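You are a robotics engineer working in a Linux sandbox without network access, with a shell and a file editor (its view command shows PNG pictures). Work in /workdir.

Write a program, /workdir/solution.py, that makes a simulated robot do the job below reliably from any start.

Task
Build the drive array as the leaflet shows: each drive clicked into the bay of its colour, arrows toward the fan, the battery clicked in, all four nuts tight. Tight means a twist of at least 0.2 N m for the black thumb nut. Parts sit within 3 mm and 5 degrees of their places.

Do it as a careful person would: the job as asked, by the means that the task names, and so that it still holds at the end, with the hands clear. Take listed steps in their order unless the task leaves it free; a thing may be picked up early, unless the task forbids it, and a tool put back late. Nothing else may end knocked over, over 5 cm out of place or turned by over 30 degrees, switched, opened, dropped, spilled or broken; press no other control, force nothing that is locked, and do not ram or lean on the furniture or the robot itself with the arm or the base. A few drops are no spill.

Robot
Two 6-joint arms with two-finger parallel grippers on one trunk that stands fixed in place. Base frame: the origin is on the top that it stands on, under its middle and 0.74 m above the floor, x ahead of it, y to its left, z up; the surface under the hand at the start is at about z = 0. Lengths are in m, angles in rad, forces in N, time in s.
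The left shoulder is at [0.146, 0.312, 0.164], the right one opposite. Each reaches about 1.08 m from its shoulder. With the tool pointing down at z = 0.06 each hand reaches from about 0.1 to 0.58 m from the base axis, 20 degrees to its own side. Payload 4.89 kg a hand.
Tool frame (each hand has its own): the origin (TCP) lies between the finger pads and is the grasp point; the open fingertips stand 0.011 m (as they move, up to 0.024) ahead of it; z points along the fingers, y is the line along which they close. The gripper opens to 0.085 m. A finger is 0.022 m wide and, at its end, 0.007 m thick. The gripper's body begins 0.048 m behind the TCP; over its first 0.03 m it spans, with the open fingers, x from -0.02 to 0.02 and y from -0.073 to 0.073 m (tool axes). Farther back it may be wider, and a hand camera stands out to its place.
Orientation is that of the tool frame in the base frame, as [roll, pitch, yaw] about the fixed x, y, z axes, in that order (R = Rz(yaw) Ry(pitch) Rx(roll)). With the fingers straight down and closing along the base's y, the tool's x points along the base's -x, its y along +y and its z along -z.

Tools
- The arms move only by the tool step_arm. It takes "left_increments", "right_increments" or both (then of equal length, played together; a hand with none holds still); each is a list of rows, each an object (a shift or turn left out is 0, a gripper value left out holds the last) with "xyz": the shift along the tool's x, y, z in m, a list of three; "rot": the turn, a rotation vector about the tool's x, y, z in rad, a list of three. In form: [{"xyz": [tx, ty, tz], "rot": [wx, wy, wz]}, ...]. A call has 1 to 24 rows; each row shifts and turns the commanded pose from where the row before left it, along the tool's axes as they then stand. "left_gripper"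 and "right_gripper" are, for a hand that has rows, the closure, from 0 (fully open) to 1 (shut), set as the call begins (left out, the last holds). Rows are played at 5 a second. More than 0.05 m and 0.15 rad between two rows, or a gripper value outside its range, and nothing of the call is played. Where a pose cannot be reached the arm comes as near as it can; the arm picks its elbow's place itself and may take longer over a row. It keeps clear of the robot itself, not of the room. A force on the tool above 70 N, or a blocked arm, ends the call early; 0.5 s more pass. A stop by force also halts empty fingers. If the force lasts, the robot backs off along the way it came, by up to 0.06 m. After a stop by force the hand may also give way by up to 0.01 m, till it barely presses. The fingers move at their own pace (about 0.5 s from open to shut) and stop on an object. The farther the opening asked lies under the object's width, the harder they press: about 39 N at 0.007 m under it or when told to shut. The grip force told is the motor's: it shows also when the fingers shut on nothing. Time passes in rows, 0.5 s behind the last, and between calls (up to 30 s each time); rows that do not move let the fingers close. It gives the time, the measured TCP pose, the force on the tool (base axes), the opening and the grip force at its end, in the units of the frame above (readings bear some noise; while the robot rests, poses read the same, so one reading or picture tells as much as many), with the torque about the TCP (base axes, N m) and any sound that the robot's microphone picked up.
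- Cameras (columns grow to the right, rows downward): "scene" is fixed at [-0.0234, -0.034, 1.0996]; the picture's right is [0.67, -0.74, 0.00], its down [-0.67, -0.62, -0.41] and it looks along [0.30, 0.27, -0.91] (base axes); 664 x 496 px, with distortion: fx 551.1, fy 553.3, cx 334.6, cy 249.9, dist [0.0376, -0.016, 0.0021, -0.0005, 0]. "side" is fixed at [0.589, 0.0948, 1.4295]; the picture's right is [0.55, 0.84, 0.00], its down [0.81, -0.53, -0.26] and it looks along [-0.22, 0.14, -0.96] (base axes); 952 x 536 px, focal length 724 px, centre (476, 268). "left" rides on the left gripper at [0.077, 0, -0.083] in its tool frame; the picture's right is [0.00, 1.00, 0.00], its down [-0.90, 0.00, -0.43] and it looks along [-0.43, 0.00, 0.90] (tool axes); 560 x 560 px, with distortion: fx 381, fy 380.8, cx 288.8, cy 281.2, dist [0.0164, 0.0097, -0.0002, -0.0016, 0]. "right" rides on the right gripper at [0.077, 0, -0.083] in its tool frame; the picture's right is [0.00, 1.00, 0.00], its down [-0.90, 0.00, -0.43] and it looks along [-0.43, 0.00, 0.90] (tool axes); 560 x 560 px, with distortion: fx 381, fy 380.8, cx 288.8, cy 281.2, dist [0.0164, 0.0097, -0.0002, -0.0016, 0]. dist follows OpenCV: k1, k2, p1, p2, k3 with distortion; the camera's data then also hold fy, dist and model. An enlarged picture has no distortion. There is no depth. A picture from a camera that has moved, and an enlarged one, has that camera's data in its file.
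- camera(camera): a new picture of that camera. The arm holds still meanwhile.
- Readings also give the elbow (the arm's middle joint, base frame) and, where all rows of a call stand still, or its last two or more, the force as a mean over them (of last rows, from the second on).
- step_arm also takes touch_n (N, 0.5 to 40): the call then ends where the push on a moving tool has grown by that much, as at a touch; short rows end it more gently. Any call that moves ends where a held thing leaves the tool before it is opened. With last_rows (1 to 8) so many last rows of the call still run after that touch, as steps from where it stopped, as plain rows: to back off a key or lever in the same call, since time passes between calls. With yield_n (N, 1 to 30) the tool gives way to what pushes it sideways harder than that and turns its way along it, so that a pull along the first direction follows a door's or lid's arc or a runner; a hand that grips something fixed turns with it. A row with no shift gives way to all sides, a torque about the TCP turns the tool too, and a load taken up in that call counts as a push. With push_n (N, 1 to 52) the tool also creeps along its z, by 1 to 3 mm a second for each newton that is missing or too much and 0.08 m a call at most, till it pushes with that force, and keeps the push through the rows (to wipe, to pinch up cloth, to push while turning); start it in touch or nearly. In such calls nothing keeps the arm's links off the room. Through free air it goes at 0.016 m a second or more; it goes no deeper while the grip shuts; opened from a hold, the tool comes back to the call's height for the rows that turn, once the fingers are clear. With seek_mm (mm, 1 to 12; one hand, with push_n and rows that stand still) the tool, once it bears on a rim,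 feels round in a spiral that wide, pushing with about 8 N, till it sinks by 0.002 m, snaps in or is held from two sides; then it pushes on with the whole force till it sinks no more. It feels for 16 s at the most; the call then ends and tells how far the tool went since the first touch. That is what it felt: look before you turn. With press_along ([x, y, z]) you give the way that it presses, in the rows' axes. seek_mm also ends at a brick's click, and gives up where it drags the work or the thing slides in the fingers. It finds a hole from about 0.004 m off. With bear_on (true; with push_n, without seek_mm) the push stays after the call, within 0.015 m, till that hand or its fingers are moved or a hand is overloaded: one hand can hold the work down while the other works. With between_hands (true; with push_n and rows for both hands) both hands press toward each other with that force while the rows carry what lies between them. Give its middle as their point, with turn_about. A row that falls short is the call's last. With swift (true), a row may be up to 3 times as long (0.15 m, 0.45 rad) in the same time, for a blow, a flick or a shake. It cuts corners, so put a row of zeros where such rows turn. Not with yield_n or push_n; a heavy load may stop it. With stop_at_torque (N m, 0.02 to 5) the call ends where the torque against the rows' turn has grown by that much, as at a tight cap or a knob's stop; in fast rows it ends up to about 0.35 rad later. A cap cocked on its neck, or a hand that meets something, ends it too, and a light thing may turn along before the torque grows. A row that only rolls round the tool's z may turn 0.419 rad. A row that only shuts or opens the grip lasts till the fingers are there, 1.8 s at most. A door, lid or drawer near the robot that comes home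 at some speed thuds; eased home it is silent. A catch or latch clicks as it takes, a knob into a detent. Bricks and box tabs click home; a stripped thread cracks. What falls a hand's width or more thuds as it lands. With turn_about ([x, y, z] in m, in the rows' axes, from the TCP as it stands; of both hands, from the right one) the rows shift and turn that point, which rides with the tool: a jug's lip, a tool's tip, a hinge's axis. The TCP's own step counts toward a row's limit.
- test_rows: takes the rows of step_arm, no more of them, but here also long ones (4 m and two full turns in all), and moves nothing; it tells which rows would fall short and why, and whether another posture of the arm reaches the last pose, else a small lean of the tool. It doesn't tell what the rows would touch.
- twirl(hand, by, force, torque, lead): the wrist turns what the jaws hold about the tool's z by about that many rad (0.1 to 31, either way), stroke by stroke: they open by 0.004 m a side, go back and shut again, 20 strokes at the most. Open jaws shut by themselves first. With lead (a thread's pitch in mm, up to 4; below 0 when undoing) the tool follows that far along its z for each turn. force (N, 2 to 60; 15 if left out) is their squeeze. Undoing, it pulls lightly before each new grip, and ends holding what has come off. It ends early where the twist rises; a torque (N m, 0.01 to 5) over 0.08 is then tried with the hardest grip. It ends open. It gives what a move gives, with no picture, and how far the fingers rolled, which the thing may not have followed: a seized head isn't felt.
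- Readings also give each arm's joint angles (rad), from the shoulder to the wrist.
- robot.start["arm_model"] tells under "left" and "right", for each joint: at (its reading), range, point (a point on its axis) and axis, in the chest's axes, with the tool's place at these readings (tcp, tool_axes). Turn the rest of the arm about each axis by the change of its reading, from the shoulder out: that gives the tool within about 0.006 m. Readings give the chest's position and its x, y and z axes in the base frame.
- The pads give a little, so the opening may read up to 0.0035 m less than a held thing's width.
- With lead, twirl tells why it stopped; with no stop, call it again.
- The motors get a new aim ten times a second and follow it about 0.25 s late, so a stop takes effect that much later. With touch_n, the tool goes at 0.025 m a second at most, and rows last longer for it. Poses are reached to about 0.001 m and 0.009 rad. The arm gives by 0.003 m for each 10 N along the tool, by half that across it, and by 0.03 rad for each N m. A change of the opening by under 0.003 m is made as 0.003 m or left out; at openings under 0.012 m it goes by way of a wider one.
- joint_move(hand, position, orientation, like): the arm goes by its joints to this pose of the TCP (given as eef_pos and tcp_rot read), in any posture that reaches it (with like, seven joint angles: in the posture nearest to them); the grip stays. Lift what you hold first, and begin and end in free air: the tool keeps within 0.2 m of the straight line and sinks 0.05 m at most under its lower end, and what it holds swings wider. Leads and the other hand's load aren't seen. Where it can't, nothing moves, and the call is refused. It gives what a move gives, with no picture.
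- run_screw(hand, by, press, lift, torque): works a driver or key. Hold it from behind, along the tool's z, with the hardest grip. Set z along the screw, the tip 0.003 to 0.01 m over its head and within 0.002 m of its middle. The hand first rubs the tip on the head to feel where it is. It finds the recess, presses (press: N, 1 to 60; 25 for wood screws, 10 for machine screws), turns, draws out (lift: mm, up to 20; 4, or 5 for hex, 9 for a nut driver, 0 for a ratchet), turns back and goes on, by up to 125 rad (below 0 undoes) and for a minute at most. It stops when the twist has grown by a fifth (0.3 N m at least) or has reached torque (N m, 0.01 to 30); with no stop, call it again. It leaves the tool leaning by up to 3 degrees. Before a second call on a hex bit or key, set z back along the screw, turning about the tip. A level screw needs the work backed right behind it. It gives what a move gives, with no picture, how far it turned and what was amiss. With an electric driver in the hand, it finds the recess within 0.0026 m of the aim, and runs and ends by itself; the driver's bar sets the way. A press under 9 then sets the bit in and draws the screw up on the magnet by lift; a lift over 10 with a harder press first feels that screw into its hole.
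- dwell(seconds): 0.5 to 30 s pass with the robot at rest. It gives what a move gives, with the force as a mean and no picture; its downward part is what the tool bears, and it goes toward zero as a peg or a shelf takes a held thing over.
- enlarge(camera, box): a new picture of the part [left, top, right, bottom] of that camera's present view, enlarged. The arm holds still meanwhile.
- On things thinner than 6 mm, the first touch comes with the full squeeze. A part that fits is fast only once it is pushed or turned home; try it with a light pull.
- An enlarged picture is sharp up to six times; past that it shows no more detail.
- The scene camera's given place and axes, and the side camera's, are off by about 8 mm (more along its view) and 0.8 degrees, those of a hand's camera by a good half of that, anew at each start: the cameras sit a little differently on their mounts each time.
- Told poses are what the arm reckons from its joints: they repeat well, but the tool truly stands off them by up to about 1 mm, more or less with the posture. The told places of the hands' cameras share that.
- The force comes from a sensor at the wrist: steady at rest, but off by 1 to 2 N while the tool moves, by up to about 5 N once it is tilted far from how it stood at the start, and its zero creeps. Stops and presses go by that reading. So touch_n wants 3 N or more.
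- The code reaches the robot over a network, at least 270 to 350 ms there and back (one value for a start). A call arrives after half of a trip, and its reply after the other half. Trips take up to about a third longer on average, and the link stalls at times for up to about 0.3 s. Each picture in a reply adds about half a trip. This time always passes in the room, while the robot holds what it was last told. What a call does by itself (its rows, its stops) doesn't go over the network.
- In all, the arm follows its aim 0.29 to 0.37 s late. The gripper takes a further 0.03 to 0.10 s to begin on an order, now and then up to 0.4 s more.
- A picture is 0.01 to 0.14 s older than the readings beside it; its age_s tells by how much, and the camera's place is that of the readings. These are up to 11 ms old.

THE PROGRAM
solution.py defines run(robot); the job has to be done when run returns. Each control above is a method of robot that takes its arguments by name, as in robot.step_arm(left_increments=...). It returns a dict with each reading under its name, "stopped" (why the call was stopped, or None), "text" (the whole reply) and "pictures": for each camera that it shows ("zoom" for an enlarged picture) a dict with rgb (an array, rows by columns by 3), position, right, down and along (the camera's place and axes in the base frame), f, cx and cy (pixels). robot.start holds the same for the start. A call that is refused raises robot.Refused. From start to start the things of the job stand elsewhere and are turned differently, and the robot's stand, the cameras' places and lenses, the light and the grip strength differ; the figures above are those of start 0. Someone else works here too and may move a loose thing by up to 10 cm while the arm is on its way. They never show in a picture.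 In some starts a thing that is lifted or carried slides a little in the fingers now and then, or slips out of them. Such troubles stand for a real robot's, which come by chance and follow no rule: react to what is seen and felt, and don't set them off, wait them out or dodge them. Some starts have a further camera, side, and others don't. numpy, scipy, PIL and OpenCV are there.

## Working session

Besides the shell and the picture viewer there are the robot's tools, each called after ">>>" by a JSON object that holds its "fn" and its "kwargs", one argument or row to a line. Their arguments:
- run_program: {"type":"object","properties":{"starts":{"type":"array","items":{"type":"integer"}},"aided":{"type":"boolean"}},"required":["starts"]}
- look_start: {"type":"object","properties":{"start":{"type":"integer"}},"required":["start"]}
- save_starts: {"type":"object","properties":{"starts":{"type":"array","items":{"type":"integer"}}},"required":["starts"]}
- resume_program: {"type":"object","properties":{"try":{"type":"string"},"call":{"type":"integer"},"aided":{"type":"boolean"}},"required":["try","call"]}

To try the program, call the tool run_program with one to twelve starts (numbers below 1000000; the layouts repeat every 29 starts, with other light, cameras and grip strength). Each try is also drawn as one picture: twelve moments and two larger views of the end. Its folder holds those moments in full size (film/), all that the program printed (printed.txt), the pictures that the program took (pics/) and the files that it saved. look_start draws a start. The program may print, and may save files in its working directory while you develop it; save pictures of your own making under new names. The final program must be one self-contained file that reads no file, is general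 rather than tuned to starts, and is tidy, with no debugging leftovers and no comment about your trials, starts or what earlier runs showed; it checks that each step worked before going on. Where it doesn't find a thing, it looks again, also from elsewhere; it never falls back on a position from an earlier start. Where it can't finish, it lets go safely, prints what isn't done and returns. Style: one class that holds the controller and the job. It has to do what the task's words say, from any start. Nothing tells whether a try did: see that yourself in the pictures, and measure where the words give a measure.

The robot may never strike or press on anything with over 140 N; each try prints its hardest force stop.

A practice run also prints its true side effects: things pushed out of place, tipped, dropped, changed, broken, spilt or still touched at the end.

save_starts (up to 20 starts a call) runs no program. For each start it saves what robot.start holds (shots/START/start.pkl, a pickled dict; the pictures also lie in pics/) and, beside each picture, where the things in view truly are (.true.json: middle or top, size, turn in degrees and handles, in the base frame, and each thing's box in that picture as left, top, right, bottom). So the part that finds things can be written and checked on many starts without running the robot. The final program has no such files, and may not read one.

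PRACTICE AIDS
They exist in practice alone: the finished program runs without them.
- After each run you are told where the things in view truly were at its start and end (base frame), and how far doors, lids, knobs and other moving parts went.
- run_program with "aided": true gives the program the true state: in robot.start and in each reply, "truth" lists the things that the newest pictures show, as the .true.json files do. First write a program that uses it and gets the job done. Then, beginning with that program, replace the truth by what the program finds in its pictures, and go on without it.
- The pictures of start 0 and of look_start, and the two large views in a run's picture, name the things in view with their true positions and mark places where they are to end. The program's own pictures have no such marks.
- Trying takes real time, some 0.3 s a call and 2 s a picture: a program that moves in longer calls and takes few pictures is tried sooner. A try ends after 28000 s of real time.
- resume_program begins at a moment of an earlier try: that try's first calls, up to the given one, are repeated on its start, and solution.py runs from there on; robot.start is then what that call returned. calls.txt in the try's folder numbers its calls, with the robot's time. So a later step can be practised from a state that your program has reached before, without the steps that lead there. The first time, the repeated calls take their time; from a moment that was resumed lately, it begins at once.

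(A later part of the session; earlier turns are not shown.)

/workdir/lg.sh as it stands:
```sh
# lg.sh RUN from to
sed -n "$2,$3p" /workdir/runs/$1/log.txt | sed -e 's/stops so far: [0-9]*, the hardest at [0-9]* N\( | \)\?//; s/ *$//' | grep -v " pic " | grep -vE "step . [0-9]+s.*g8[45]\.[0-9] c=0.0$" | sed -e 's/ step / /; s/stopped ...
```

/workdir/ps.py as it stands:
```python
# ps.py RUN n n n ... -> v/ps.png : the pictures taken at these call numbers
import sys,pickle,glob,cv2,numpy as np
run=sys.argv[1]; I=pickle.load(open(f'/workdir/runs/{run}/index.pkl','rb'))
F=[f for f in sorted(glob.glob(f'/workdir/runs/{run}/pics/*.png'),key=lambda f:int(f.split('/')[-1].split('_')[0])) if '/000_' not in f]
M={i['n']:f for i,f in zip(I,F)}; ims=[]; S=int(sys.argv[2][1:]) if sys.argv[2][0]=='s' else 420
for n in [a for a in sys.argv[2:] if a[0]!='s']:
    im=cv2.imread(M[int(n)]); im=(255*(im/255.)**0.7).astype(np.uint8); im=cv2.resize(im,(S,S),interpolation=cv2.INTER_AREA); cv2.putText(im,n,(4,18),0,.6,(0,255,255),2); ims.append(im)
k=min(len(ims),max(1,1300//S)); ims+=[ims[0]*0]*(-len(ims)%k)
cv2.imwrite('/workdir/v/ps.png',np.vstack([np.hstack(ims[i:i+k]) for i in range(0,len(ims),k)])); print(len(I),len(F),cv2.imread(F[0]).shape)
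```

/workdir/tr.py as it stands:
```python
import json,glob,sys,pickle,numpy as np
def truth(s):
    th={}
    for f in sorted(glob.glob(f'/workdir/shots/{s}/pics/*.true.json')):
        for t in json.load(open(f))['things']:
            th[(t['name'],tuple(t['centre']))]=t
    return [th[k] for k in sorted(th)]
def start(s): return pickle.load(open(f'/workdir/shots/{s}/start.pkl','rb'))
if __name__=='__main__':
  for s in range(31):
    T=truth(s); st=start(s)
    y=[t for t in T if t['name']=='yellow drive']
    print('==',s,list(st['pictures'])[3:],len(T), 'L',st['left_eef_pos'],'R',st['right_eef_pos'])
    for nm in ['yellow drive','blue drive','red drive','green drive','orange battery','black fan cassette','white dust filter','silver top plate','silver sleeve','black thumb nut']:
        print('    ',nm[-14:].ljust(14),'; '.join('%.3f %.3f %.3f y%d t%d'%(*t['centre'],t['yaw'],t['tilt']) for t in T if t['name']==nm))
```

```bash
cd /workdir
grep -n "=====\|PRINT\|SIGHT\|INSPECT\|WAY" runs/015_start68/log.txt | cut -c1-190 | head -90
```

```text
44:SIGHT battery 0.82 [493.0 485.3 46.5] y82.6 t1.1
45:SIGHT yellow 0.84 [290.2 421.4 61.5] y0.1 t0.4
46:SIGHT blue 0.83 [290.2 461.5 61.6] y0.1 t0.5
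47:SIGHT red 0.84 [290.1 501.5 61.7] y0.1 t0.6
48:SIGHT green 0.82 [289.9 541.8 62.0] y0.1 t1.0
49:SIGHT fan 0.69 [425.7 46.5 57.6] y0.2 t0.4
50:SIGHT filter 0.77 [425.7 -13.7 61.3] y-0.2 t0.2
51:SIGHT sleeve 0.84 [246.0 -3.8 51.8] y3.3 t0.1; 0.83 [310.9 -3.7 52.0] y3.7 t0.1; 0.81 [245.9 51.2 51.7] y-2.6 t0.1; 0.80 [310.8 51.3 51.9] y6.6 t0.1
52:SIGHT plate 0.80 [428.5 241.6 11.9] y0.1 t0.3
53:SIGHT nut 0.80 [97.1 106.6 8.0] y0.0 t0.0; 0.75 [98.6 -28.4 8.0] y0.0 t0.0; 0.65 [229.1 -112.4 8.0] y0.0 t0.0; 0.61 [295.1 -110.9 8.0] y0.0 t0.0; 0.48 [386.6 -163.4 8.0] y0.0 t0.0; 0.39 [
70:===== install battery [493.0 485.3 46.5] y82.6 t1.1
71:WAY left cost 0.22 gap 32 grip [-0.0 0.0 37.3] y0.0 t0.0 take [492.6 484.8 83.8] y82.6 t1.1 put [278.2 349.8 92.3] y-179.9 t0.0
82:PRINT battery: it slipped out of the fingers
83:===== recover battery [444.3 440.8 144.1] y112.5 t0.5
91:SIGHT battery 0.80 [475.0 465.5 44.2] y95.7 t0.4
92:===== install yellow [290.2 421.4 61.5] y0.1 t0.4
93:WAY left cost 0.15 gap 25 grip [-0.0 0.0 53.5] y0.0 t0.0 take [290.1 421.0 115.0] y0.1 t0.4 put [278.3 280.8 124.5] y0.1 t0.0
120:===== install blue [290.2 461.5 61.6] y0.1 t0.5
121:WAY left cost 0.30 gap 25 grip [1.9 0.0 53.4] y0.0 t8.0 take [291.9 461.0 114.9] y0.2 t7.9 put [280.3 214.8 124.4] y0.1 t8.0
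147:===== install red [290.1 501.5 61.7] y0.1 t0.6
148:WAY left cost 0.60 gap 25 grip [5.1 0.0 52.5] y0.0 t22.0 take [295.0 501.0 114.3] y0.3 t21.9 put [283.1 313.6 123.5] y0.0 t22.0
173:===== install green [289.9 541.8 62.0] y0.1 t1.0
174:WAY left cost 0.84 gap 25 grip [6.7 0.0 51.7] y0.0 t30.0 take [296.7 540.9 113.7] y0.7 t30.1 put [284.8 247.6 122.7] y0.1 t30.0
199:===== install battery [475.0 465.5 44.2] y95.7 t0.4
200:WAY None
201:===== turn_up battery [475.0 465.5 44.2] y95.7 t0.4
202:WAY left cost 0.08 gap 32 grip [-0.0 0.0 43.3] y0.0 t0.0 take [474.8 465.3 87.5] y95.7 t0.4 put [428.0 480.0 90.3] y90.0 t0.0
219:===== inspect battery [428.4 479.7 44.3] y89.6 t0.7
226:INSPECT True [427.3 479.9 44.0] y89.7 t0.2
227:===== install battery [427.3 479.9 44.0] y89.7 t0.2
228:WAY None
229:===== turn_up battery [427.3 479.9 44.0] y89.7 t0.2
230:WAY left cost 0.06 gap 32 grip [-0.0 0.0 43.3] y0.0 t0.0 take [427.2 479.8 87.3] y89.7 t0.2 put [428.0 480.0 90.3] y90.0 t0.0
249:===== inspect battery [428.4 480.4 44.2] y89.4 t0.6
256:INSPECT True [427.3 480.6 44.0] y89.5 t0.3
257:===== install battery [427.3 480.6 44.0] y89.5 t0.3
258:WAY None
259:===== turn_up battery [427.3 480.6 44.0] y89.5 t0.3
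260:WAY left cost 0.06 gap 32 grip [-0.0 0.0 43.3] y0.0 t0.0 take [427.2 480.4 87.4] y89.5 t0.3 put [428.0 480.0 90.3] y90.0 t0.0
277:===== inspect battery [428.8 481.0 43.5] y89.5 t0.7
284:INSPECT True [427.6 480.7 43.6] y89.6 t0.3
285:===== install battery [427.6 480.7 43.6] y89.6 t0.3
286:WAY None
287:===== turn_up battery [427.6 480.7 43.6] y89.6 t0.3
288:WAY left cost 0.07 gap 32 grip [-0.0 0.0 43.3] y0.0 t0.0 take [427.4 480.6 86.9] y89.6 t0.3 put [428.0 480.0 90.3] y90.0 t0.0
306:===== inspect battery [428.5 480.8 43.7] y89.5 t0.6
313:INSPECT True [427.5 480.6 44.0] y89.7 t0.3
314:===== install battery [427.5 480.6 44.0] y89.7 t0.3
315:WAY None
316:===== turn_up battery [427.5 480.6 44.0] y89.7 t0.3
317:WAY left cost 0.07 gap 32 grip [-0.0 0.0 43.3] y0.0 t0.0 take [427.4 480.5 87.3] y89.7 t0.3 put [428.0 480.0 90.3] y90.0 t0.0
336:===== inspect battery [428.8 480.9 44.1] y89.4 t0.6
343:INSPECT True [427.9 481.1 43.9] y89.7 t0.4
344:===== install battery [427.9 481.1 43.9] y89.7 t0.4
345:WAY None
346:===== turn_up battery [427.9 481.1 43.9] y89.7 t0.4
347:WAY left cost 0.07 gap 32 grip [-0.0 0.0 43.3] y0.0 t0.0 take [427.6 480.9 87.2] y89.7 t0.4 put [428.0 480.0 90.3] y90.0 t0.0
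364:===== inspect battery [428.8 481.9 43.9] y89.6 t0.6
371:INSPECT True [427.7 481.7 43.7] y89.8 t0.2
372:===== install battery [427.7 481.7 43.7] y89.8 t0.2
373:WAY None
374:===== turn_up battery [427.7 481.7 43.7] y89.8 t0.2
375:WAY left cost 0.06 gap 32 grip [-0.0 0.0 43.3] y0.0 t0.0 take [427.6 481.5 87.0] y89.8 t0.2 put [428.0 480.0 90.3] y90.0 t0.0
394:===== inspect battery [429.1 482.3 44.2] y89.5 t0.4
401:INSPECT True [428.1 482.5 44.0] y89.8 t0.3
402:===== install battery [428.1 482.5 44.0] y89.8 t0.3
403:WAY None
404:===== turn_up battery [428.1 482.5 44.0] y89.8 t0.3
405:WAY left cost 0.07 gap 32 grip [-0.0 0.0 43.3] y0.0 t0.0 take [428.0 482.3 87.3] y89.8 t0.3 put [428.0 480.0 90.3] y90.0 t0.0
424:===== inspect battery [429.7 482.5 44.0] y89.5 t0.6
431:INSPECT True [428.8 482.8 43.8] y89.8 t0.4
432:===== install battery [428.8 482.8 43.8] y89.8 t0.4
433:WAY None
434:===== turn_up battery [428.8 482.8 43.8] y89.8 t0.4
435:WAY left cost 0.07 gap 32 grip [-0.0 0.0 43.3] y0.0 t0.0 take [428.6 482.5 87.1] y89.8 t0.4 put [428.0 480.0 90.3] y90.0 t0.0
454:===== inspect battery [429.9 482.9 43.8] y89.4 t0.6
461:INSPECT True [428.8 482.4 43.7] y89.6 t0.2
462:===== install battery [428.8 482.4 43.7] y89.6 t0.2
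463:WAY None
464:===== turn_up battery [428.8 482.4 43.7] y89.6 t0.2
465:WAY left cost 0.06 gap 32 grip [-0.0 0.0 43.3] y0.0 t0.0 take [428.7 482.3 87.1] y89.6 t0.2 put [148.7 39.6 81.3] y0.0 t0.0
482:===== inspect battery [146.7 45.3 34.8] y-0.5 t0.7
489:INSPECT True [146.4 45.8 34.8] y-0.3 t0.2
490:===== install battery [146.4 45.8 34.8] y-0.3 t0.2
491:WAY None
492:===== turn_up battery [146.4 45.8 34.8] y-0.3 t0.2
493:WAY left cost 0.06 gap 32 grip [-0.0 0.0 43.3] y0.0 t0.0 take [146.2 45.8 78.1] y-0.3 t0.2 put [148.7 39.6 81.3] y0.0 t0.0
511:===== inspect battery [146.9 44.6 34.2] y-0.6 t0.7
518:INSPECT True [146.5 44.8 35.1] y-0.5 t0.1
519:===== install battery [146.5 44.8 35.1] y-0.5 t0.1
```

```bash
cd /workdir && n=$(wc -l < runs/015_start66/log.txt); bash lg.sh 015_start66 $((n-75)) $n 250
```

```text
558 twir R 1392s [278.6 212.0 164.1] [0.6 0.2 84.7] F [-0.2 -0.6 -0.1] g40.8 by=25 fingers rolled: 15.708 | strokes: 6
559 R 1394s [278.7 212.0 184.1] [0.6 0.2 84.7] F [-0.1 -0.7 -0.3] g40.8 c=0.53
  fit offset nut nut 0.89 [279.0 212.1 143.9] y-35.2 t0.2 d [0.2 0.5 1.9]
OFFSET [-0.1 0.5 1.9] y9.7 t0.2
561 R 1396s [279.1 212.4 163.6] [-0.1 -0.1 84.7] F [-0.5 0.3 0.3] g40.8
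562 twir R 1420s [278.7 211.5 163.9] [-0.0 -0.2 156.2] F [-0.6 -0.1 -0.3] g40.8 by=25 fingers rolled: 2.251 | strokes: 3 | stopped: rose to the torque asked for
563 R 1422s [278.3 211.6 183.6] [-0.0 -0.2 156.2] F [-0.7 -0.3 -0.5] g40.8 c=0.53
  fit offset nut nut 0.88 [278.7 211.9 143.2] y-39.2 t0.0 d [-0.1 0.3 1.2]
OFFSET [-0.2 0.1 1.2] y5.8 t0.0
565 R 1424s [278.6 211.7 224.4] [-0.0 -0.2 156.2] F [-0.5 -0.5 0.3] g40.8
===== inspect nut [336.5 -314.7 8.0] y0.0 t0.0
  fit nut 0.64 3 views
INSPECT False [336.5 -314.7 8.0] y0.0 t0.0
===== inspect nut [407.0 -422.7 12.5] y0.0 t0.0
  fit nut 0.63 3 views
INSPECT False [407.0 -422.7 12.5] y0.0 t0.0
===== inspect nut [194.0 -367.2 8.0] y0.0 t0.0
585 R 1456s [194.7 -320.9 585.2] [0.0 0.0 163.3] F [-1.3 0.1 0.2] g85.3
586 TEST left hand would fall short: row 13, 14, 15, 16, 17, 18 (row 13: the arm would meet the other arm; short by 0.006 m and 0.017 rad; another posture of the arm reaches the last pose)
587 TEST left hand would fall short: row 14, 15, 16, 17, 18, 19, 20 (row 14: the arm would meet the other arm; short by 0.026 m and 0.07 rad; another posture of the arm reaches the last pose)
  fit nut 0.45 2 views
INSPECT False [194.0 -367.2 8.0] y0.0 t0.0
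===== install nut [118.8 -67.9 7.7] y-159.2 t0.2
595 TEST left hand would fall short: row 6, 7, 8, 9, 10, 11, 12, 16, 17, 18, 19 (row 6: the arm would meet the other arm; short by 0.038 m and 0.052 rad; another posture of the arm reaches the last pose)
596 TEST left hand would fall short: row 6, 7, 8, 9, 10, 11, 12, 16, 17, 18, 19 (row 6: the arm would meet the other arm; short by 0.038 m and 0.052 rad; another posture of the arm reaches the last pose)
597 TEST left hand would fall short: row 5, 6, 7, 8, 9, 10, 11, 14, 15, 16, 17, 18, 19, 20 (row 5: the arm would meet the other arm; short by 0.017 m and 0.017 rad; another posture of the arm reaches the last pose)
598 TEST left hand would fall short: row 6, 7, 8, 9, 10, 11, 12, 16, 17, 18, 19 (row 6: the arm would meet the other arm; short by 0.038 m and 0.052 rad; another posture of the arm reaches the last pose)
599 TEST left hand would fall short: row 5, 6, 7, 8, 9, 10, 11, 14, 15, 16, 17, 18, 19, 20 (row 5: the arm would meet the other arm; short by 0.017 m and 0.017 rad; another posture of the arm reaches the last pose)
600 TEST left hand would fall short: row 5, 6, 7, 8, 9, 10, 11, 14, 15, 16, 17, 18, 19, 20 (row 5: the arm would meet the other arm; short by 0.017 m and 0.017 rad; another posture of the arm reaches the last pose)
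601 TEST left hand would fall short: row 5, 6, 7, 8, 9, 10, 11, 12, 13, 14, 15, 16, 17, 18, 19 (row 5: the arm would meet the other arm; short by 0.022 m and 0.035 rad; another posture of the arm reaches the last pose)
PRINT nut: the left arm finds no way to fold back
===== recover nut [118.8 -67.9 7.7] y-159.2 t0.2
602 L 1480s [227.2 -364.0 217.8] [-0.6 -11.0 -168.4] F [-1.5 0.4 -1.9] g84.8
===== inspect nut [118.8 -67.9 7.7] y-159.2 t0.2
603 TEST left hand would fall short: row 4, 5, 6, 7, 8, 9, 10, 13, 14, 15, 16 (row 4: the arm would meet the other arm; short by 0.013 m and 0.017 rad; another posture of the arm reaches the last pose)
604 TEST left hand would fall short: row 4, 5, 6, 7, 8, 9, 10, 13, 14, 15, 16 (row 4: the arm would meet the other arm; short by 0.013 m and 0.017 rad; another posture of the arm reaches the last pose)
605 TEST left hand would fall short: row 4, 5, 6, 7, 8, 9, 10, 11, 15, 16, 17, 18, 19 (row 4: the arm would meet the other arm; short by 0.037 m and 0.052 rad; another posture of the arm reaches the last pose)
606 TEST left hand would fall short: row 4, 5, 6, 7, 8, 9, 11, 15, 16, 17, 18, 19 (row 4: the arm would meet the other arm; short by 0.036 m and 0.07 rad; another posture of the arm reaches the last pose)
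607 TEST left hand would fall short: row 4, 5, 6, 7, 8, 9, 10, 11, 14, 15, 16, 17, 18, 19 (row 4: the arm would meet the other arm; short by 0.019 m and 0.035 rad; another posture of the arm reaches the last pose)
608 TEST left hand would fall short: row 3, 4, 5, 6, 7, 8, 9, 12, 13, 14, 15 (row 3: the arm would meet the other arm; short by 0.04 m and 0.035 rad; another posture of the arm reaches the last pose)
609 TEST left hand would fall short: row 5, 6, 7, 8, 9, 10, 11, 12, 13, 14, 15, 16, 17, 21, 22, 23, 24 (row 5: the arm would meet the other arm; short by 0.021 m and 0.122 rad; another posture of the arm reaches the last pose)
610 TEST left hand would fall short: row 6, 7, 8, 9, 10, 11, 12, 13, 14, 15, 20, 21, 22 (row 6: the arm would meet the other arm; short by 0.022 m and 0.122 rad; another posture of the arm reaches the last pose)
611 TEST left hand would fall short: row 5, 6, 7, 8, 9, 10, 11, 12, 13, 14, 15 (row 5: the arm would meet the other arm; short by 0.009 m and 0.052 rad; another posture of the arm reaches the last pose)
612 TEST left hand would fall short: row 4, 5, 6, 7, 8, 9, 10, 11, 14, 15 (row 4: the arm would meet the other arm; short by 0.005 m and 0.017 rad; another posture of the arm reaches the last pose)
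613 TEST left hand would fall short: row 6, 7, 8, 9, 10, 11, 12, 13, 14, 15, 16, 17, 18, 19 (row 6: the arm would meet the other arm; short by 0.007 m and 0.052 rad; another posture of the arm reaches the last pose)
614 TEST left hand would fall short: row 6, 7, 8, 9, 10, 11, 12, 13, 14, 15, 20, 21 (row 6: the arm would meet the other arm; short by 0.02 m and 0.105 rad; another posture of the arm reaches the last pose)
615 TEST left hand would fall short: row 3, 4, 5, 6, 7, 8, 9, 10, 11, 12, 13, 14, 15, 16, 17, 18, 19, 20, 21, 22, 23, 24 (row 3: the arm would meet the other arm; short by 0.025 m and 0.0 rad; another posture of the arm reaches the last pose)
616 TEST left hand would fall short: row 3, 4, 5, 6, 7, 8, 9, 10, 11, 12, 13, 14, 15, 16, 17, 18, 19, 20, 21, 22, 23, 24 (row 3: the arm would meet the other arm; short by 0.025 m and 0.0 rad; another posture of the arm reaches the last pose)
617 TEST left hand would fall short: row 2, 3, 4, 5, 6, 7, 8, 9, 10, 11, 12, 13, 14, 15, 16, 17, 18, 19, 20, 21, 22, 23, 24 (row 2: the arm would meet the other arm; short by 0.025 m and 0.0 rad; another posture of the arm reaches the last pose)
618 TEST left hand would fall short: row 5, 6, 7, 8, 9, 10, 11, 12, 13, 14, 15, 16, 17, 18, 19, 20, 21, 22, 23, 24 (row 5: the arm would meet the other arm; short by 0.024 m and 0.227 rad; another posture of the arm reaches the last pose)
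619 TEST left hand would fall short: row 5, 6, 7, 8, 9, 10, 11, 12, 13, 14, 15, 16, 17, 18, 19, 20, 21, 22, 23, 24 (row 5: the arm would meet the other arm; short by 0.016 m and 0.122 rad; another posture of the arm reaches the last pose)
620 TEST left hand would fall short: row 3, 4, 5, 6, 7, 8, 9, 10, 11, 12, 13, 14, 15, 16, 17, 18, 19, 20, 21, 22, 23, 24 (row 3: the arm would meet the other arm; short by 0.007 m and 0.07 rad; another posture of the arm reaches the last pose)
621 TEST left hand would fall short: row 3, 4, 5, 6, 7, 8, 9, 10, 11, 12, 13, 14, 15, 16, 17, 18 (row 3: the arm would meet the other arm; short by 0.018 m and 0.017 rad; another posture of the arm reaches the last pose)
PRINT Stopped: the left arm finds no way to fold back. Not done: nut.
622 L 1498s [227.6 -365.2 292.7] [-0.5 -10.9 -168.4] F [-1.3 0.0 -2.0] g84.8  left hand out of reach, approached as far as the arm can: row 2 (row 2: the arm would meet the other arm; short by 0.005 m and 0.0 rad)
623 L 1500s [227.7 -364.9 292.7] [-0.6 -11.0 -168.4] F [-1.2 0.1 -1.9] g84.8
cpu 111.315581159 clock 1499.7
```

```bash
cd /workdir && ctx(){ a=$(grep -n "PRINT $2" runs/015_start$1/log.txt | sed -n "${5:-1}p" | cut -d: -f1); echo "######## $1 $2"; bash lg.sh 015_start$1 $((a-$3)) $((a+$4)) 200; }; ctx 65 plate 6 16; ctx 66 plate 10 16; ctx 70 plate 10 50
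```

```text
######## 65 plate
===== install plate [235.1 92.1 1.8] y0.6 t2.0
WAY None
===== turn_up plate [235.1 92.1 1.8] y0.6 t2.0
WAY None
WAY None
WAY None
PRINT plate: no grip on it is in reach
===== recover plate [235.1 92.1 1.8] y0.6 t2.0
348 R 607s [277.4 -31.7 232.7] [0.4 0.4 -90.0] F [-0.8 -1.0 -0.8] g22.8
===== inspect plate [235.1 92.1 1.8] y0.6 t2.0
INSPECT False [235.1 92.1 1.8] y0.6 t2.0
######## 66 plate
  fit track_chassis chassis 0.83 [228.8 90.3 45.2] y0.1 t0.1 d [0.3 0.3 0.2]
341 R 585s [380.1 85.6 244.2] [-0.7 0.8 -90.4] F [0.6 -0.1 -0.4] g28.0 c=0.67
  fit take plate plate 0.77 [378.9 89.5 11.2] y-0.0 t0.5 d [0.6 -0.3 -0.9]
343 R 589s [377.8 89.9 89.0] [0.6 -0.3 -89.9] F [0.1 0.4 -0.3] g28.0
344 R 590s [378.5 89.2 89.1] [0.3 0.5 -89.9] F [0.1 0.4 -0.0] g28.0
345 R 593s [378.8 89.3 53.8] [0.3 0.5 -89.9] F [-0.3 0.0 0.1] g28.0 touch_n=5
346 R 595s [378.8 89.3 53.7] [0.3 0.5 -89.9] F [-0.3 0.1 -0.1] g0.0 c=1.0
347 R 597s [378.8 89.3 53.7] [0.3 0.5 -89.9] F [-0.3 0.1 -0.1] g28.0 c=0.67
PRINT plate: the fingers did not get hold of it
===== recover plate [378.9 89.5 11.2] y-0.0 t0.5
348 R 599s [378.2 89.2 93.9] [0.3 0.5 -89.9] F [-0.5 -0.3 0.0] g28.0
===== inspect plate [378.9 89.5 11.2] y-0.0 t0.5
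INSPECT True [363.6 161.9 11.0] y-0.2 t0.3
===== install plate [363.6 161.9 11.0] y-0.2 t0.3
WAY right cost 0.05 gap 28 grip [-0.0 -0.0 42.9] y90.0 t0.0 take [363.4 161.8 53.9] y89.8 t0.3 put [228.8 90.3 175.4] y90.1 t0.0
  fit track_chassis chassis 0.82 [228.5 90.1 45.0] y0.1 t0.1 d [-0.3 -0.2 0.0]
364 R 623s [364.9 158.9 243.1] [0.3 0.2 -90.1] F [0.4 0.1 -0.1] g27.5 c=0.67
######## 70 plate
  fit track_chassis chassis 0.82 [227.7 89.9 45.0] y0.1 t0.0 d [0.2 -0.1 -0.0]
338 R 599s [380.7 89.1 243.6] [-0.3 -0.1 -89.8] F [0.6 0.3 -0.1] g28.3 c=0.67
  fit take plate plate 0.80 [377.9 90.0 10.3] y0.0 t0.3 d [0.3 0.3 -0.9]
340 R 603s [377.3 90.0 88.8] [-0.3 -0.1 -89.8] F [-0.0 0.2 0.1] g28.3
341 R 604s [378.3 90.0 87.7] [-0.3 -0.1 -89.8] F [-0.4 0.0 0.3] g28.3
342 R 607s [379.2 90.3 52.8] [-0.3 -0.1 -89.8] F [-0.3 0.4 0.2] g28.3 touch_n=5
343 R 609s [379.0 90.3 52.9] [0.1 0.0 -89.9] F [-1.1 -0.6 0.8] g16.0 c=1.0
344 R 611s [378.9 90.2 87.6] [0.3 0.0 -89.8] F [0.2 0.2 0.0] g0.0 touch_n=15 r5 the held thing left the tool
PRINT plate: it slipped out of the fingers
===== recover plate [379.1 89.9 45.0] y0.2 t0.3
345 R 613s [378.8 90.1 127.7] [0.2 0.0 -89.8] F [-0.1 -0.1 0.1] g0.0
SIGHT plate 0.81 [378.5 89.7 10.4] y-0.2 t0.1
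===== install plate [378.5 89.7 10.4] y-0.2 t0.1
WAY right cost 0.05 gap 28 grip [-0.0 -0.0 42.9] y90.0 t0.0 take [378.4 89.7 53.3] y89.8 t0.1 put [227.7 89.9 175.4] y90.1 t0.0
  fit track_chassis chassis 0.82 [227.7 89.9 45.1] y0.1 t0.0 d [0.0 -0.0 0.1]
361 R 636s [378.0 89.8 243.9] [-0.0 0.0 -89.9] F [0.4 0.1 -0.2] g28.3 c=0.67
  fit take plate plate 0.80 [378.5 89.4 10.2] y-0.2 t0.3 d [0.0 -0.2 -0.1]
363 R 639s [378.9 88.8 87.3] [-0.6 1.1 -90.4] F [-0.1 0.2 -0.2] g28.3
364 R 642s [378.1 88.9 52.0] [-0.5 1.1 -90.4] F [-0.1 0.3 0.1] g28.3 touch_n=5
365 R 644s [378.2 88.8 52.3] [-0.3 1.1 -90.4] F [0.6 0.1 0.6] g16.0 c=1.0
366 R 646s [378.4 88.1 87.3] [-0.6 1.1 -90.4] F [-0.2 0.1 -4.5] g16.0 touch_n=15
368 R 648s [377.7 88.7 214.9] [-0.4 1.2 -90.4] F [0.1 -0.1 -0.1] g0.0  r4 the held thing left the tool
PRINT plate: it slipped out of the fingers
===== recover plate [377.4 89.4 172.9] y-0.4 t1.3
369 R 650s [377.8 88.7 255.4] [-0.5 1.1 -90.4] F [-0.1 0.1 -0.0] g0.0
SIGHT plate 0.81 [380.5 88.4 10.8] y-0.4 t0.0
===== install plate [380.5 88.4 10.8] y-0.4 t0.0
WAY right cost 0.05 gap 28 grip [-0.0 -0.0 42.9] y90.0 t0.0 take [380.4 88.4 53.8] y89.6 t0.0 put [227.7 89.9 175.4] y90.1 t0.0
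  fit track_chassis chassis 0.83 [227.9 90.0 44.7] y0.1 t0.0 d [0.2 0.1 -0.3]
385 R 672s [379.9 87.8 243.8] [0.1 -0.2 -90.6] F [0.5 0.3 -0.3] g28.3 c=0.67
  fit take plate plate 0.81 [380.4 88.1 10.6] y-0.4 t0.3 d [-0.1 -0.3 -0.2]
387 R 676s [379.6 88.3 88.7] [0.4 0.2 -90.6] F [0.1 0.2 -0.1] g28.3
388 R 677s [380.9 87.2 88.7] [-0.1 0.2 -90.6] F [-0.3 0.2 -0.2] g28.3
389 R 679s [379.6 88.4 88.6] [0.4 -0.3 -90.6] F [-0.2 0.1 -0.2] g28.3
390 R 682s [379.6 88.4 54.2] [0.4 -0.3 -90.6] F [-0.2 -0.1 -0.1] g28.3 touch_n=5
391 R 684s [380.0 88.4 54.5] [0.5 -0.7 -90.6] F [-0.4 -0.7 2.1] g16.0 c=1.0
392 R 686s [380.2 87.9 88.5] [0.5 -0.8 -90.6] F [-0.2 -0.3 -4.2] g16.0 touch_n=15
394 R 690s [228.4 89.3 210.9] [0.1 0.1 -90.2] F [-0.8 0.1 -4.0] g16.0
  fit measure plate 0.75 [228.0 90.1 167.3] y-0.1 t1.0 d [0.3 0.4 -2.1]
INHAND [-0.7 -0.3 43.5] y-90.2 t179.1 moved [-0.7 -0.3 0.6]
```

```bash
cd /workdir && ctx(){ a=$(grep -n "PRINT $2" runs/015_start$1/log.txt | sed -n "${5:-1}p" | cut -d: -f1); echo "######## $1 $2"; bash lg.sh 015_start$1 $((a-$3)) $((a+$4)) 200; }; ctx 66 "nut: the fingers" 10 4; ctx 74 nut 12 14; ctx 77 nut 16 22; ctx 65 nut 5 12; ctx 75 nut 5 12
```

```text
######## 66 nut: the fingers
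INSPECT True [118.8 -67.8 7.4] y-38.7 t0.5
===== install nut [118.8 -67.8 7.4] y-38.7 t0.5
WAY right cost 0.38 gap 38 grip [-0.0 0.0 19.0] y0.0 t0.0 take [118.9 -68.0 26.4] y51.3 t0.5 put [278.4 -32.2 161.0] y45.1 t0.0
442 R 914s [119.1 -68.4 76.2] [-0.6 0.1 -128.6] F [-0.3 0.0 -0.0] g38.0 c=0.55
  fit take nut nut 0.84 [118.6 -68.0 8.0] y51.2 t0.3 d [-0.2 -0.2 0.7]
444 R 916s [119.2 -67.8 62.1] [-0.6 0.1 -128.6] F [-0.1 0.3 0.1] g38.0
445 R 917s [119.2 -67.7 62.1] [-0.0 -0.2 -128.6] F [-0.3 0.2 0.4] g38.0
446 R 919s [119.0 -68.6 62.4] [-1.1 0.1 -128.6] F [-0.3 0.6 0.1] g38.0
447 R 920s [119.2 -68.6 51.5] [-1.1 0.2 -128.6] F [-0.6 0.0 0.2] g38.0 touch_n=5 r4 TOUCH
PRINT nut: the fingers met something on their way down
===== recover nut [118.6 -68.0 8.0] y51.2 t0.3
448 R 922s [119.5 -70.2 91.5] [-1.1 0.0 -128.6] F [-0.1 -0.3 -0.4] g38.0
===== inspect nut [118.6 -68.0 8.0] y51.2 t0.3
######## 74 nut
WAY None
===== turn_up nut [170.3 -207.5 17.1] y-49.2 t0.3
WAY right cost 0.62 gap 38 grip [1.5 0.0 19.2] y0.0 t15.0 take [171.6 -206.5 36.4] y40.8 t15.0 put [378.7 9.8 38.2] y45.0 t15.0
391 R 777s [173.1 -207.8 84.7] [-0.3 -15.2 -138.9] F [0.0 -0.3 0.5] g38.4 c=0.55
  fit take nut nut 0.88 [170.7 -207.5 17.3] y40.4 t0.2 d [0.3 -0.0 0.1]
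393 R 779s [172.4 -207.3 72.0] [-0.9 -14.9 -139.2] F [-0.2 0.5 0.8] g38.4
394 R 781s [172.7 -206.2 71.1] [-0.3 -15.1 -139.9] F [-0.4 -0.2 0.4] g38.4
395 R 783s [171.6 -206.3 71.1] [-0.1 -15.6 -139.4] F [-0.2 -0.2 0.2] g38.4
396 R 785s [171.3 -206.6 36.2] [-0.1 -15.6 -139.4] F [0.0 -0.1 0.1] g38.4 touch_n=5
397 R 788s [171.2 -206.6 36.2] [0.3 -15.5 -139.6] F [0.3 -0.5 -0.2] g0.0 c=1.0
398 R 790s [171.2 -206.6 36.2] [0.3 -15.5 -139.6] F [0.4 -0.6 -0.2] g38.0 c=0.55
PRINT nut: the fingers did not get hold of it
===== recover nut [170.7 -207.5 17.3] y40.4 t0.2
399 R 792s [170.9 -206.1 76.3] [0.3 -15.5 -139.6] F [-0.7 0.3 0.4] g38.0
===== inspect nut [170.7 -207.5 17.3] y40.4 t0.2
  fit nut 0.32 3 views
INSPECT False [170.7 -207.5 17.3] y40.4 t0.2
######## 77 nut
  fit nut 0.93 3 views
INSPECT True [378.0 89.2 15.8] y-30.1 t0.2
===== install nut [378.0 89.2 15.8] y-30.1 t0.2
WAY right cost 0.41 gap 38 grip [-0.0 0.0 19.0] y0.0 t0.0 take [377.9 89.1 34.8] y59.9 t0.2 put [278.8 210.4 161.0] y90.0 t0.0
505 R 1364s [377.0 89.1 84.3] [0.4 0.0 -119.7] F [-0.1 -0.2 0.8] g37.7 c=0.55
  fit take nut nut 0.88 [377.9 89.3 16.2] y59.9 t0.1 d [-0.1 0.1 0.4]
507 R 1366s [378.2 89.5 70.6] [-0.4 0.0 -120.2] F [0.1 -0.1 0.8] g37.7
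508 R 1368s [378.4 88.5 35.4] [-0.4 0.0 -120.2] F [-0.3 -0.3 1.0] g37.7 touch_n=5
509 R 1370s [378.3 88.5 35.4] [-0.4 0.0 -120.2] F [-0.2 -0.1 0.9] g25.7 c=1.0
510 R 1373s [377.9 89.2 70.8] [-0.4 0.0 -120.2] F [-0.2 -0.4 0.1] g25.7 touch_n=15
512 R 1376s [277.2 210.2 212.2] [0.1 0.0 -90.0] F [0.3 0.2 0.4] g25.7
  fit measure nut 0.47 [277.1 210.5 187.9] y90.0 t1.1 d [-0.1 0.8 -7.3]
  fit measure nut 0.74 [277.8 213.0 197.5] y89.8 t1.7 d [0.8 2.4 9.6]
INHAND [-3.7 -0.7 14.4] y-179.8 t178.5 moved [-3.7 -0.7 -4.6]
PRINT nut: it sits askew in the fingers
===== recover nut [277.8 213.0 197.5] y89.8 t1.7
514 R 1378s [277.6 209.5 232.4] [0.1 0.0 -90.0] F [-0.3 -0.4 0.6] g25.7
516 R 1381s [376.2 206.2 67.0] [0.3 1.2 -89.9] F [0.3 0.0 -0.0] g25.2
  fit measure nut 0.79 [376.8 208.9 53.0] y89.8 t0.8 d [0.1 -0.3 -2.2]
INHAND [-3.5 -0.8 14.0] y-179.7 t178.1 moved [-3.5 -0.8 -5.0]
518 R 1384s [375.7 205.4 44.5] [0.8 1.8 -89.4] F [0.2 -0.2 0.8] g25.2
519 R 1386s [375.7 205.6 33.2] [0.7 1.8 -89.4] F [0.2 -0.1 1.7] g25.2 touch_n=3.5 r6 TOUCH
520 R 1388s [375.7 205.6 33.1] [0.7 1.8 -89.4] F [0.1 -0.1 1.0] g32.9 c=0.61
521 R 1390s [375.6 205.5 83.5] [0.7 1.8 -89.4] F [-0.2 -0.4 0.4] g32.9
===== inspect nut [336.7 -315.2 8.0] y0.0 t0.0
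  fit nut 0.51 3 views
INSPECT False [336.7 -315.2 8.0] y0.0 t0.0
===== inspect nut [407.2 -424.7 8.0] y0.0 t0.0
######## 65 nut
===== install nut [90.2 -47.3 6.8] y-40.1 t0.3
WAY right cost 0.43 gap 38 grip [-0.0 0.0 19.0] y0.0 t0.0 take [90.2 -47.4 25.8] y19.9 t0.3 put [278.5 -30.7 161.0] y-0.0 t0.0
413 R 715s [89.5 -47.2 75.4] [-0.5 0.2 -160.3] F [-0.7 -1.4 -0.3] g37.9 c=0.55
  fit take nut nut 0.19 [89.8 -46.4 6.7] y20.2 t0.3 d [-0.4 0.8 -0.0]
PRINT nut: it is not where it was
===== recover nut [90.2 -47.3 6.8] y19.9 t0.3
415 R 717s [89.7 -47.8 115.0] [-0.3 -0.2 -160.2] F [-0.4 -1.6 -0.8] g37.9
SIGHT nut 0.83 [11.2 -88.8 8.0] y0.0 t0.0
===== inspect nut [144.2 -220.5 8.0] y0.0 t0.0
######## 75 nut
===== install nut [158.0 -98.6 7.5] y171.9 t0.5
WAY left cost 0.37 gap 38 grip [-0.0 0.0 19.0] y0.0 t0.0 take [157.9 -98.5 26.6] y-68.1 t0.5 put [327.1 17.7 161.0] y-45.1 t0.0
454 L 1110s [157.6 -98.7 77.1] [-0.1 0.6 111.6] F [-1.1 0.6 0.5] g38.4 c=0.55
  fit take nut nut 0.34 [157.4 -97.9 7.5] y-67.8 t0.5 d [-0.6 0.7 -0.0]
PRINT nut: it is not where it was
===== recover nut [158.0 -98.6 7.5] y-68.1 t0.5
456 L 1113s [157.4 -98.7 117.0] [-0.1 0.6 111.6] F [-0.8 1.1 0.2] g38.4
SIGHT nut 0.79 [109.0 -81.6 8.0] y0.0 t0.0; 0.30 [70.0 0.9 8.0] y0.0 t0.0
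===== inspect nut [391.0 -218.5 8.0] y0.0 t0.0
```

```bash
cd /workdir && grep -n "SIGHT" runs/015_start65/log.txt | head -14 | cut -c1-260; grep -h "SIGHT plate" runs/013*/log.txt runs/015*/log.txt | cut -c1-60; cat fake.py | cut -c1-220
```

```text
43:SIGHT battery 0.74 [392.0 349.0 47.0] y136.4 t0.4
44:SIGHT yellow 0.69 [240.2 271.5 62.7] y0.3 t0.5
45:SIGHT blue 0.73 [240.2 311.1 62.3] y-0.1 t0.2
46:SIGHT red 0.70 [240.5 351.0 62.5] y-0.2 t0.5
47:SIGHT green 0.67 [240.5 391.4 62.6] y-0.3 t0.8
48:SIGHT fan 0.70 [376.3 -104.1 57.8] y0.1 t0.5
49:SIGHT filter 0.72 [375.8 -164.1 62.1] y0.1 t0.3
50:SIGHT sleeve 0.79 [195.7 -153.6 52.0] y11.2 t0.2; 0.76 [261.0 -153.7 52.1] y6.8 t0.2; 0.74 [195.6 -98.6 51.8] y-0.2 t0.2; 0.70 [260.6 -98.6 52.1] y1.8 t0.2
51:SIGHT plate 0.71 [235.1 92.1 1.8] y0.6 t2.0
52:SIGHT nut 0.85 [91.7 -46.5 8.0] y0.0 t0.0; 0.85 [144.2 -220.5 8.0] y0.0 t0.0; 0.84 [162.2 -267.0 8.0] y0.0 t0.0; 0.69 [367.7 -204.0 17.0] y0.0 t0.0; 0.60 [384.2 138.0 12.5] y0.0 t0.0; 0.54 [336.2 -313.5 8.0] y0.0 t0.0; 0.47 [382.7 46.5 12.5] y0.0 t0.0
438:SIGHT plate 0.70 [378.5 91.3 12.3] y-0.0 t0.1
497:SIGHT nut 0.83 [11.2 -88.8 8.0] y0.0 t0.0
SIGHT plate 0.81 [427.5 240.4 11.1] y0.0 t0.1
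SIGHT plate 0.78 [377.8 90.5 11.6] y-0.0 t0.6
SIGHT plate 0.79 [377.8 89.7 10.8] y0.0 t0.4
SIGHT plate 0.77 [428.2 73.6 11.5] y0.6 t0.4
SIGHT plate 0.77 [378.3 89.5 11.6] y-0.0 t0.4
SIGHT plate 0.75 [427.2 241.3 11.9] y0.1 t0.0
SIGHT plate 0.76 [377.7 90.3 11.7] y0.1 t0.6
SIGHT plate 0.84 [361.2 116.4 10.6] y-0.1 t0.2
SIGHT plate 0.84 [378.4 90.1 11.6] y0.1 t0.2
SIGHT plate 0.79 [378.0 89.1 11.0] y0.0 t0.3
SIGHT plate 0.71 [379.0 139.7 13.5] y-0.0 t0.2
SIGHT plate 0.80 [427.4 239.1 12.3] y-0.0 t0.2
SIGHT plate 0.78 [427.7 189.6 10.5] y-0.0 t0.1
SIGHT plate 0.71 [235.1 92.1 1.8] y0.6 t2.0
SIGHT plate 0.70 [378.5 91.3 12.3] y-0.0 t0.1
SIGHT plate 0.79 [378.2 89.8 12.2] y0.1 t0.5
SIGHT plate 0.80 [428.5 241.6 11.9] y0.1 t0.3
SIGHT plate 0.81 [376.6 90.0 10.7] y0.1 t0.5
SIGHT plate 0.80 [377.6 89.7 11.3] y-0.0 t0.3
SIGHT plate 0.81 [378.5 89.7 10.4] y-0.2 t0.1
SIGHT plate 0.81 [380.5 88.4 10.8] y-0.4 t0.0
SIGHT plate 0.74 [427.0 191.3 12.0] y0.1 t0.4
SIGHT plate 0.78 [377.0 90.3 11.4] y0.1 t0.2
SIGHT plate 0.73 [428.3 139.3 12.1] y-0.1 t0.3
SIGHT plate 0.77 [428.1 189.5 11.6] y-0.0 t0.2
SIGHT plate 0.78 [378.8 89.1 10.8] y0.0 t0.4
SIGHT plate 0.70 [429.1 240.4 13.4] y-0.1 t0.3
SIGHT plate 0.77 [377.4 89.4 10.5] y-0.0 t0.2
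# kinematic stand-in for the robot with perception stubbed, for catching plain errors offline
import numpy as np, sys, os, time
from scipy.spatial.transform import Rotation as Rot
from tr import start,truth
KIND={'yellow drive':'yellow','blue drive':'blue','red drive':'red','green drive':'green','orange battery':'battery','black fan cassette':'fan','white dust filter':'filter','silver top plate':'plate','silver sleeve':'sle
class Fake:
    class Refused(Exception): pass
    def __init__(s,n,S=None):
        s.start=dict(start(n)); s.now=dict(s.start); s.t=0; s.S=S; s.held=None; s.pics=0; s.calls=0; s.things=[]
        if S is None: return
        for t in truth(n):
            if t['name'] in KIND:
                k=KIND[t['name']]; c=np.array(t['centre'])
                if k=='plate': c[2]-=0.0185
                T=S.pose(c)@S.spin(np.radians(t['yaw'])+np.pi/2)
                if k in S.DRIVES or k=='plate': T[:3,:3]=np.eye(3)
                if k=='nut': T=T@S.lean(np.radians(t['tilt']))
                if k=='fan' and t['tilt']>45: T=T@S.pose(rotvec=(np.radians(t['tilt']),0,0))
                s.things.append(S.Record(kind=k,pose=T))
        g=[t for t in truth(n) if t['name']=='white dust filter'][0]['centre']
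        s.chassis=S.pose((np.round((g[0]-.1475-.0275)/.05)*.05+.0275,g[1]+.255,S.DECK))
    def tool(s,h): return s.S.pose(s.now[h+'_eef_pos'],Rot.from_euler('xyz',s.now[h+'_tcp_rot']).as_rotvec())
    def step_arm(s,**k):
        h='left' if 'left_increments' in k else 'right'; s.now=dict(s.now); s.calls+=1
        p=np.array(s.now[h+'_eef_pos']); R=Rot.from_euler('xyz',s.now[h+'_tcp_rot']); rows=k[h+'_increments']; assert 1<=len(rows)<=24
        if h+'_gripper' in k:
            gap=.085*(1-k[h+'_gripper'])
            if gap<.001 and not s.held and s.S:
                T=s.tool(h); tip=s.S.apply(T,(0,0,.015))
                th=min(s.things,key=lambda t:s.S.box_gaps(tip[None],s.S.part_boxes(t.kind,t.pose))[0])
                if s.S.box_gaps(tip[None],s.S.part_boxes(th.kind,th.pose))[0]<.008:
                    s.held=th; th.rel=s.S.inverse(T)@th.pose; gap=.016 if th.kind=='plate' else min(np.abs(th.rel[1,:3])@s.S.SIZES[th.kind],.026 if th.kind=='nut' else .016 if th.kind=='sleeve' else 1)
            elif s.held:
                if s.held.kind=='plate': s.held.pose=s.S.levelled(s.held.pose,s.held.pose[2,3])
                s.held=None
            s.now[h+'_finger_gap']=gap
        for r in rows:
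            x=np.array(r.get('xyz',[0,0,0.])); w=np.array(r.get('rot',[0,0,0.])); assert np.linalg.norm(x)<=.05 and np.linalg.norm(w)<=.15,r
            p=p+R.apply(x); R=R*Rot.from_rotvec(w)
        text=''
        if s.held and 'touch_n' in k and k['touch_n'] not in (4,15):
            p[2]+={30:.011,12:.002,3.5:.008}[k['touch_n']]; text='as much as was asked\nheard a snap'
        s.t+=len(rows)*.2+.9; s.now.update({h+'_eef_pos':p.tolist(),h+'_tcp_rot':R.as_euler('xyz').tolist(),'clock':s.t,'text':text,'stopped':None})
        if s.held: s.held.pose=s.tool(h)@s.held.rel
        return s.now
    def twirl(s,**k):
        if s.held: s.held.pose[2,3]=.142; s.held=None
        s.now=dict(s.now,text='rose to the torque' if k['by']>6 else ''); s.t+=30; return s.now
    def test_rows(s,**k): return {'text':''}
    def enlarge(s,camera,box): s.pics+=1; s.t+=1; return {}
def patch(S,w):
    def photo(self,points=None):
        self.robot.enlarge(camera=self.hand,box=None); T=self.tool()
        return S.Record(tool=T,camera=T@self.mount[self.hand],f=381,centre=np.array([280,280]))
    S.DriveArrayJob.photo=photo
    sees=lambda v,P:np.all(np.abs(S.project(v,P)-280)<275)
    S.find_labels=lambda v:(w.chassis,{}) if sees(v,S.apply(w.chassis,[p for _,p in S.label_places()])) else None
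    S.fit_mount=lambda vs:(S.log('CALVIEWS',len(vs)),(np.eye(4),w.chassis,0) if len(vs)>2 else None)[1]
    def sightings(self,views,area,kind,wanted,solids):
        out=[]
        for t in w.things:
            if t.kind==kind and self.is_new(kind,t.pose):
                n=sum(sees(v,t.pose[:3,3]) for v in views)
                if n<2: S.log('FEWVIEWS',kind,n,t.pose[:3,3])
                if n: out.append((.8,t.pose.copy() if kind!='nut' else S.pose(t.pose[:3,3])))
        return out
    S.DriveArrayJob.sightings=sightings
    def best_fit(views,form,starts,*a):
        k=next(k for k in S.SHAPES if S.SHAPES[k] is form)
        if k in('chassis','post'): return .9,starts[len(starts)//2]
        t=min((t for t in w.things if t.kind==k),key=lambda t:S.apart(t.pose,starts[0])[0])
        if S.apart(t.pose,starts[0])[0]>.02: return .1,starts[0]
        T=t.pose.copy()
        if k in S.ROUND: T=min((T@S.spin(a) for a in np.arange(360)*np.pi/180),key=lambda T:S.apart(T,starts[0])[1])
        return .9,T
    S.best_fit=best_fit; S.right_way=lambda v,k,T,s:T
    S.fit_nut=lambda views,g,solids:(S.log('NUTVIEWS',len(views)),best_fit(views,S.SHAPES['nut'],[g]))[1]
if __name__=='__main__':
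    n=int(sys.argv[1]); os.makedirs(f'/workdir/tmp/f{n}',exist_ok=True); os.chdir(f'/workdir/tmp/f{n}')
    import solution as S
    w=Fake(n,S); patch(S,w); S.builtins=type('B',(),{'print':staticmethod(lambda *a,**k:print(*a,**k) if 'file' in k else print(n,*a))})
    S.Spy.save=lambda s:0
    S.run(w); print(n,'clock %.0f calls %d pics %d cpu %.0f'%(w.t,w.calls,w.pics,time.process_time()))
```

```bash
cd /workdir && grep -n " pic " runs/015_start66/log.txt | tail -9; grep -n " pic take nut" runs/015_start66/log.txt | head -3; python ps.py 015_start66 s420 $(grep " pic " runs/015_start66/log.txt | tail -8 | cut -d' ' -f1 | head -6 | tr '\n' ' ') 443
```

```text
658:564 pic tighten nut/offset nut [179, 212, 408, 440]
664:568 pic  [184, 118, 386, 319]
666:571 pic  [187, 112, 391, 317]
668:574 pic  [193, 119, 396, 323]
673:577 pic  [208, 135, 378, 305]
675:580 pic  [197, 131, 368, 303]
677:583 pic  [189, 138, 358, 307]
685:590 pic  [215, 153, 351, 289]
688:594 pic  [223, 153, 351, 281]
469:406 pic take nut [209, 211, 360, 361]
515:443 pic take nut [209, 212, 358, 361]
575:498 pic take nut [207, 210, 356, 359]
115 115 (560, 560, 3)
```

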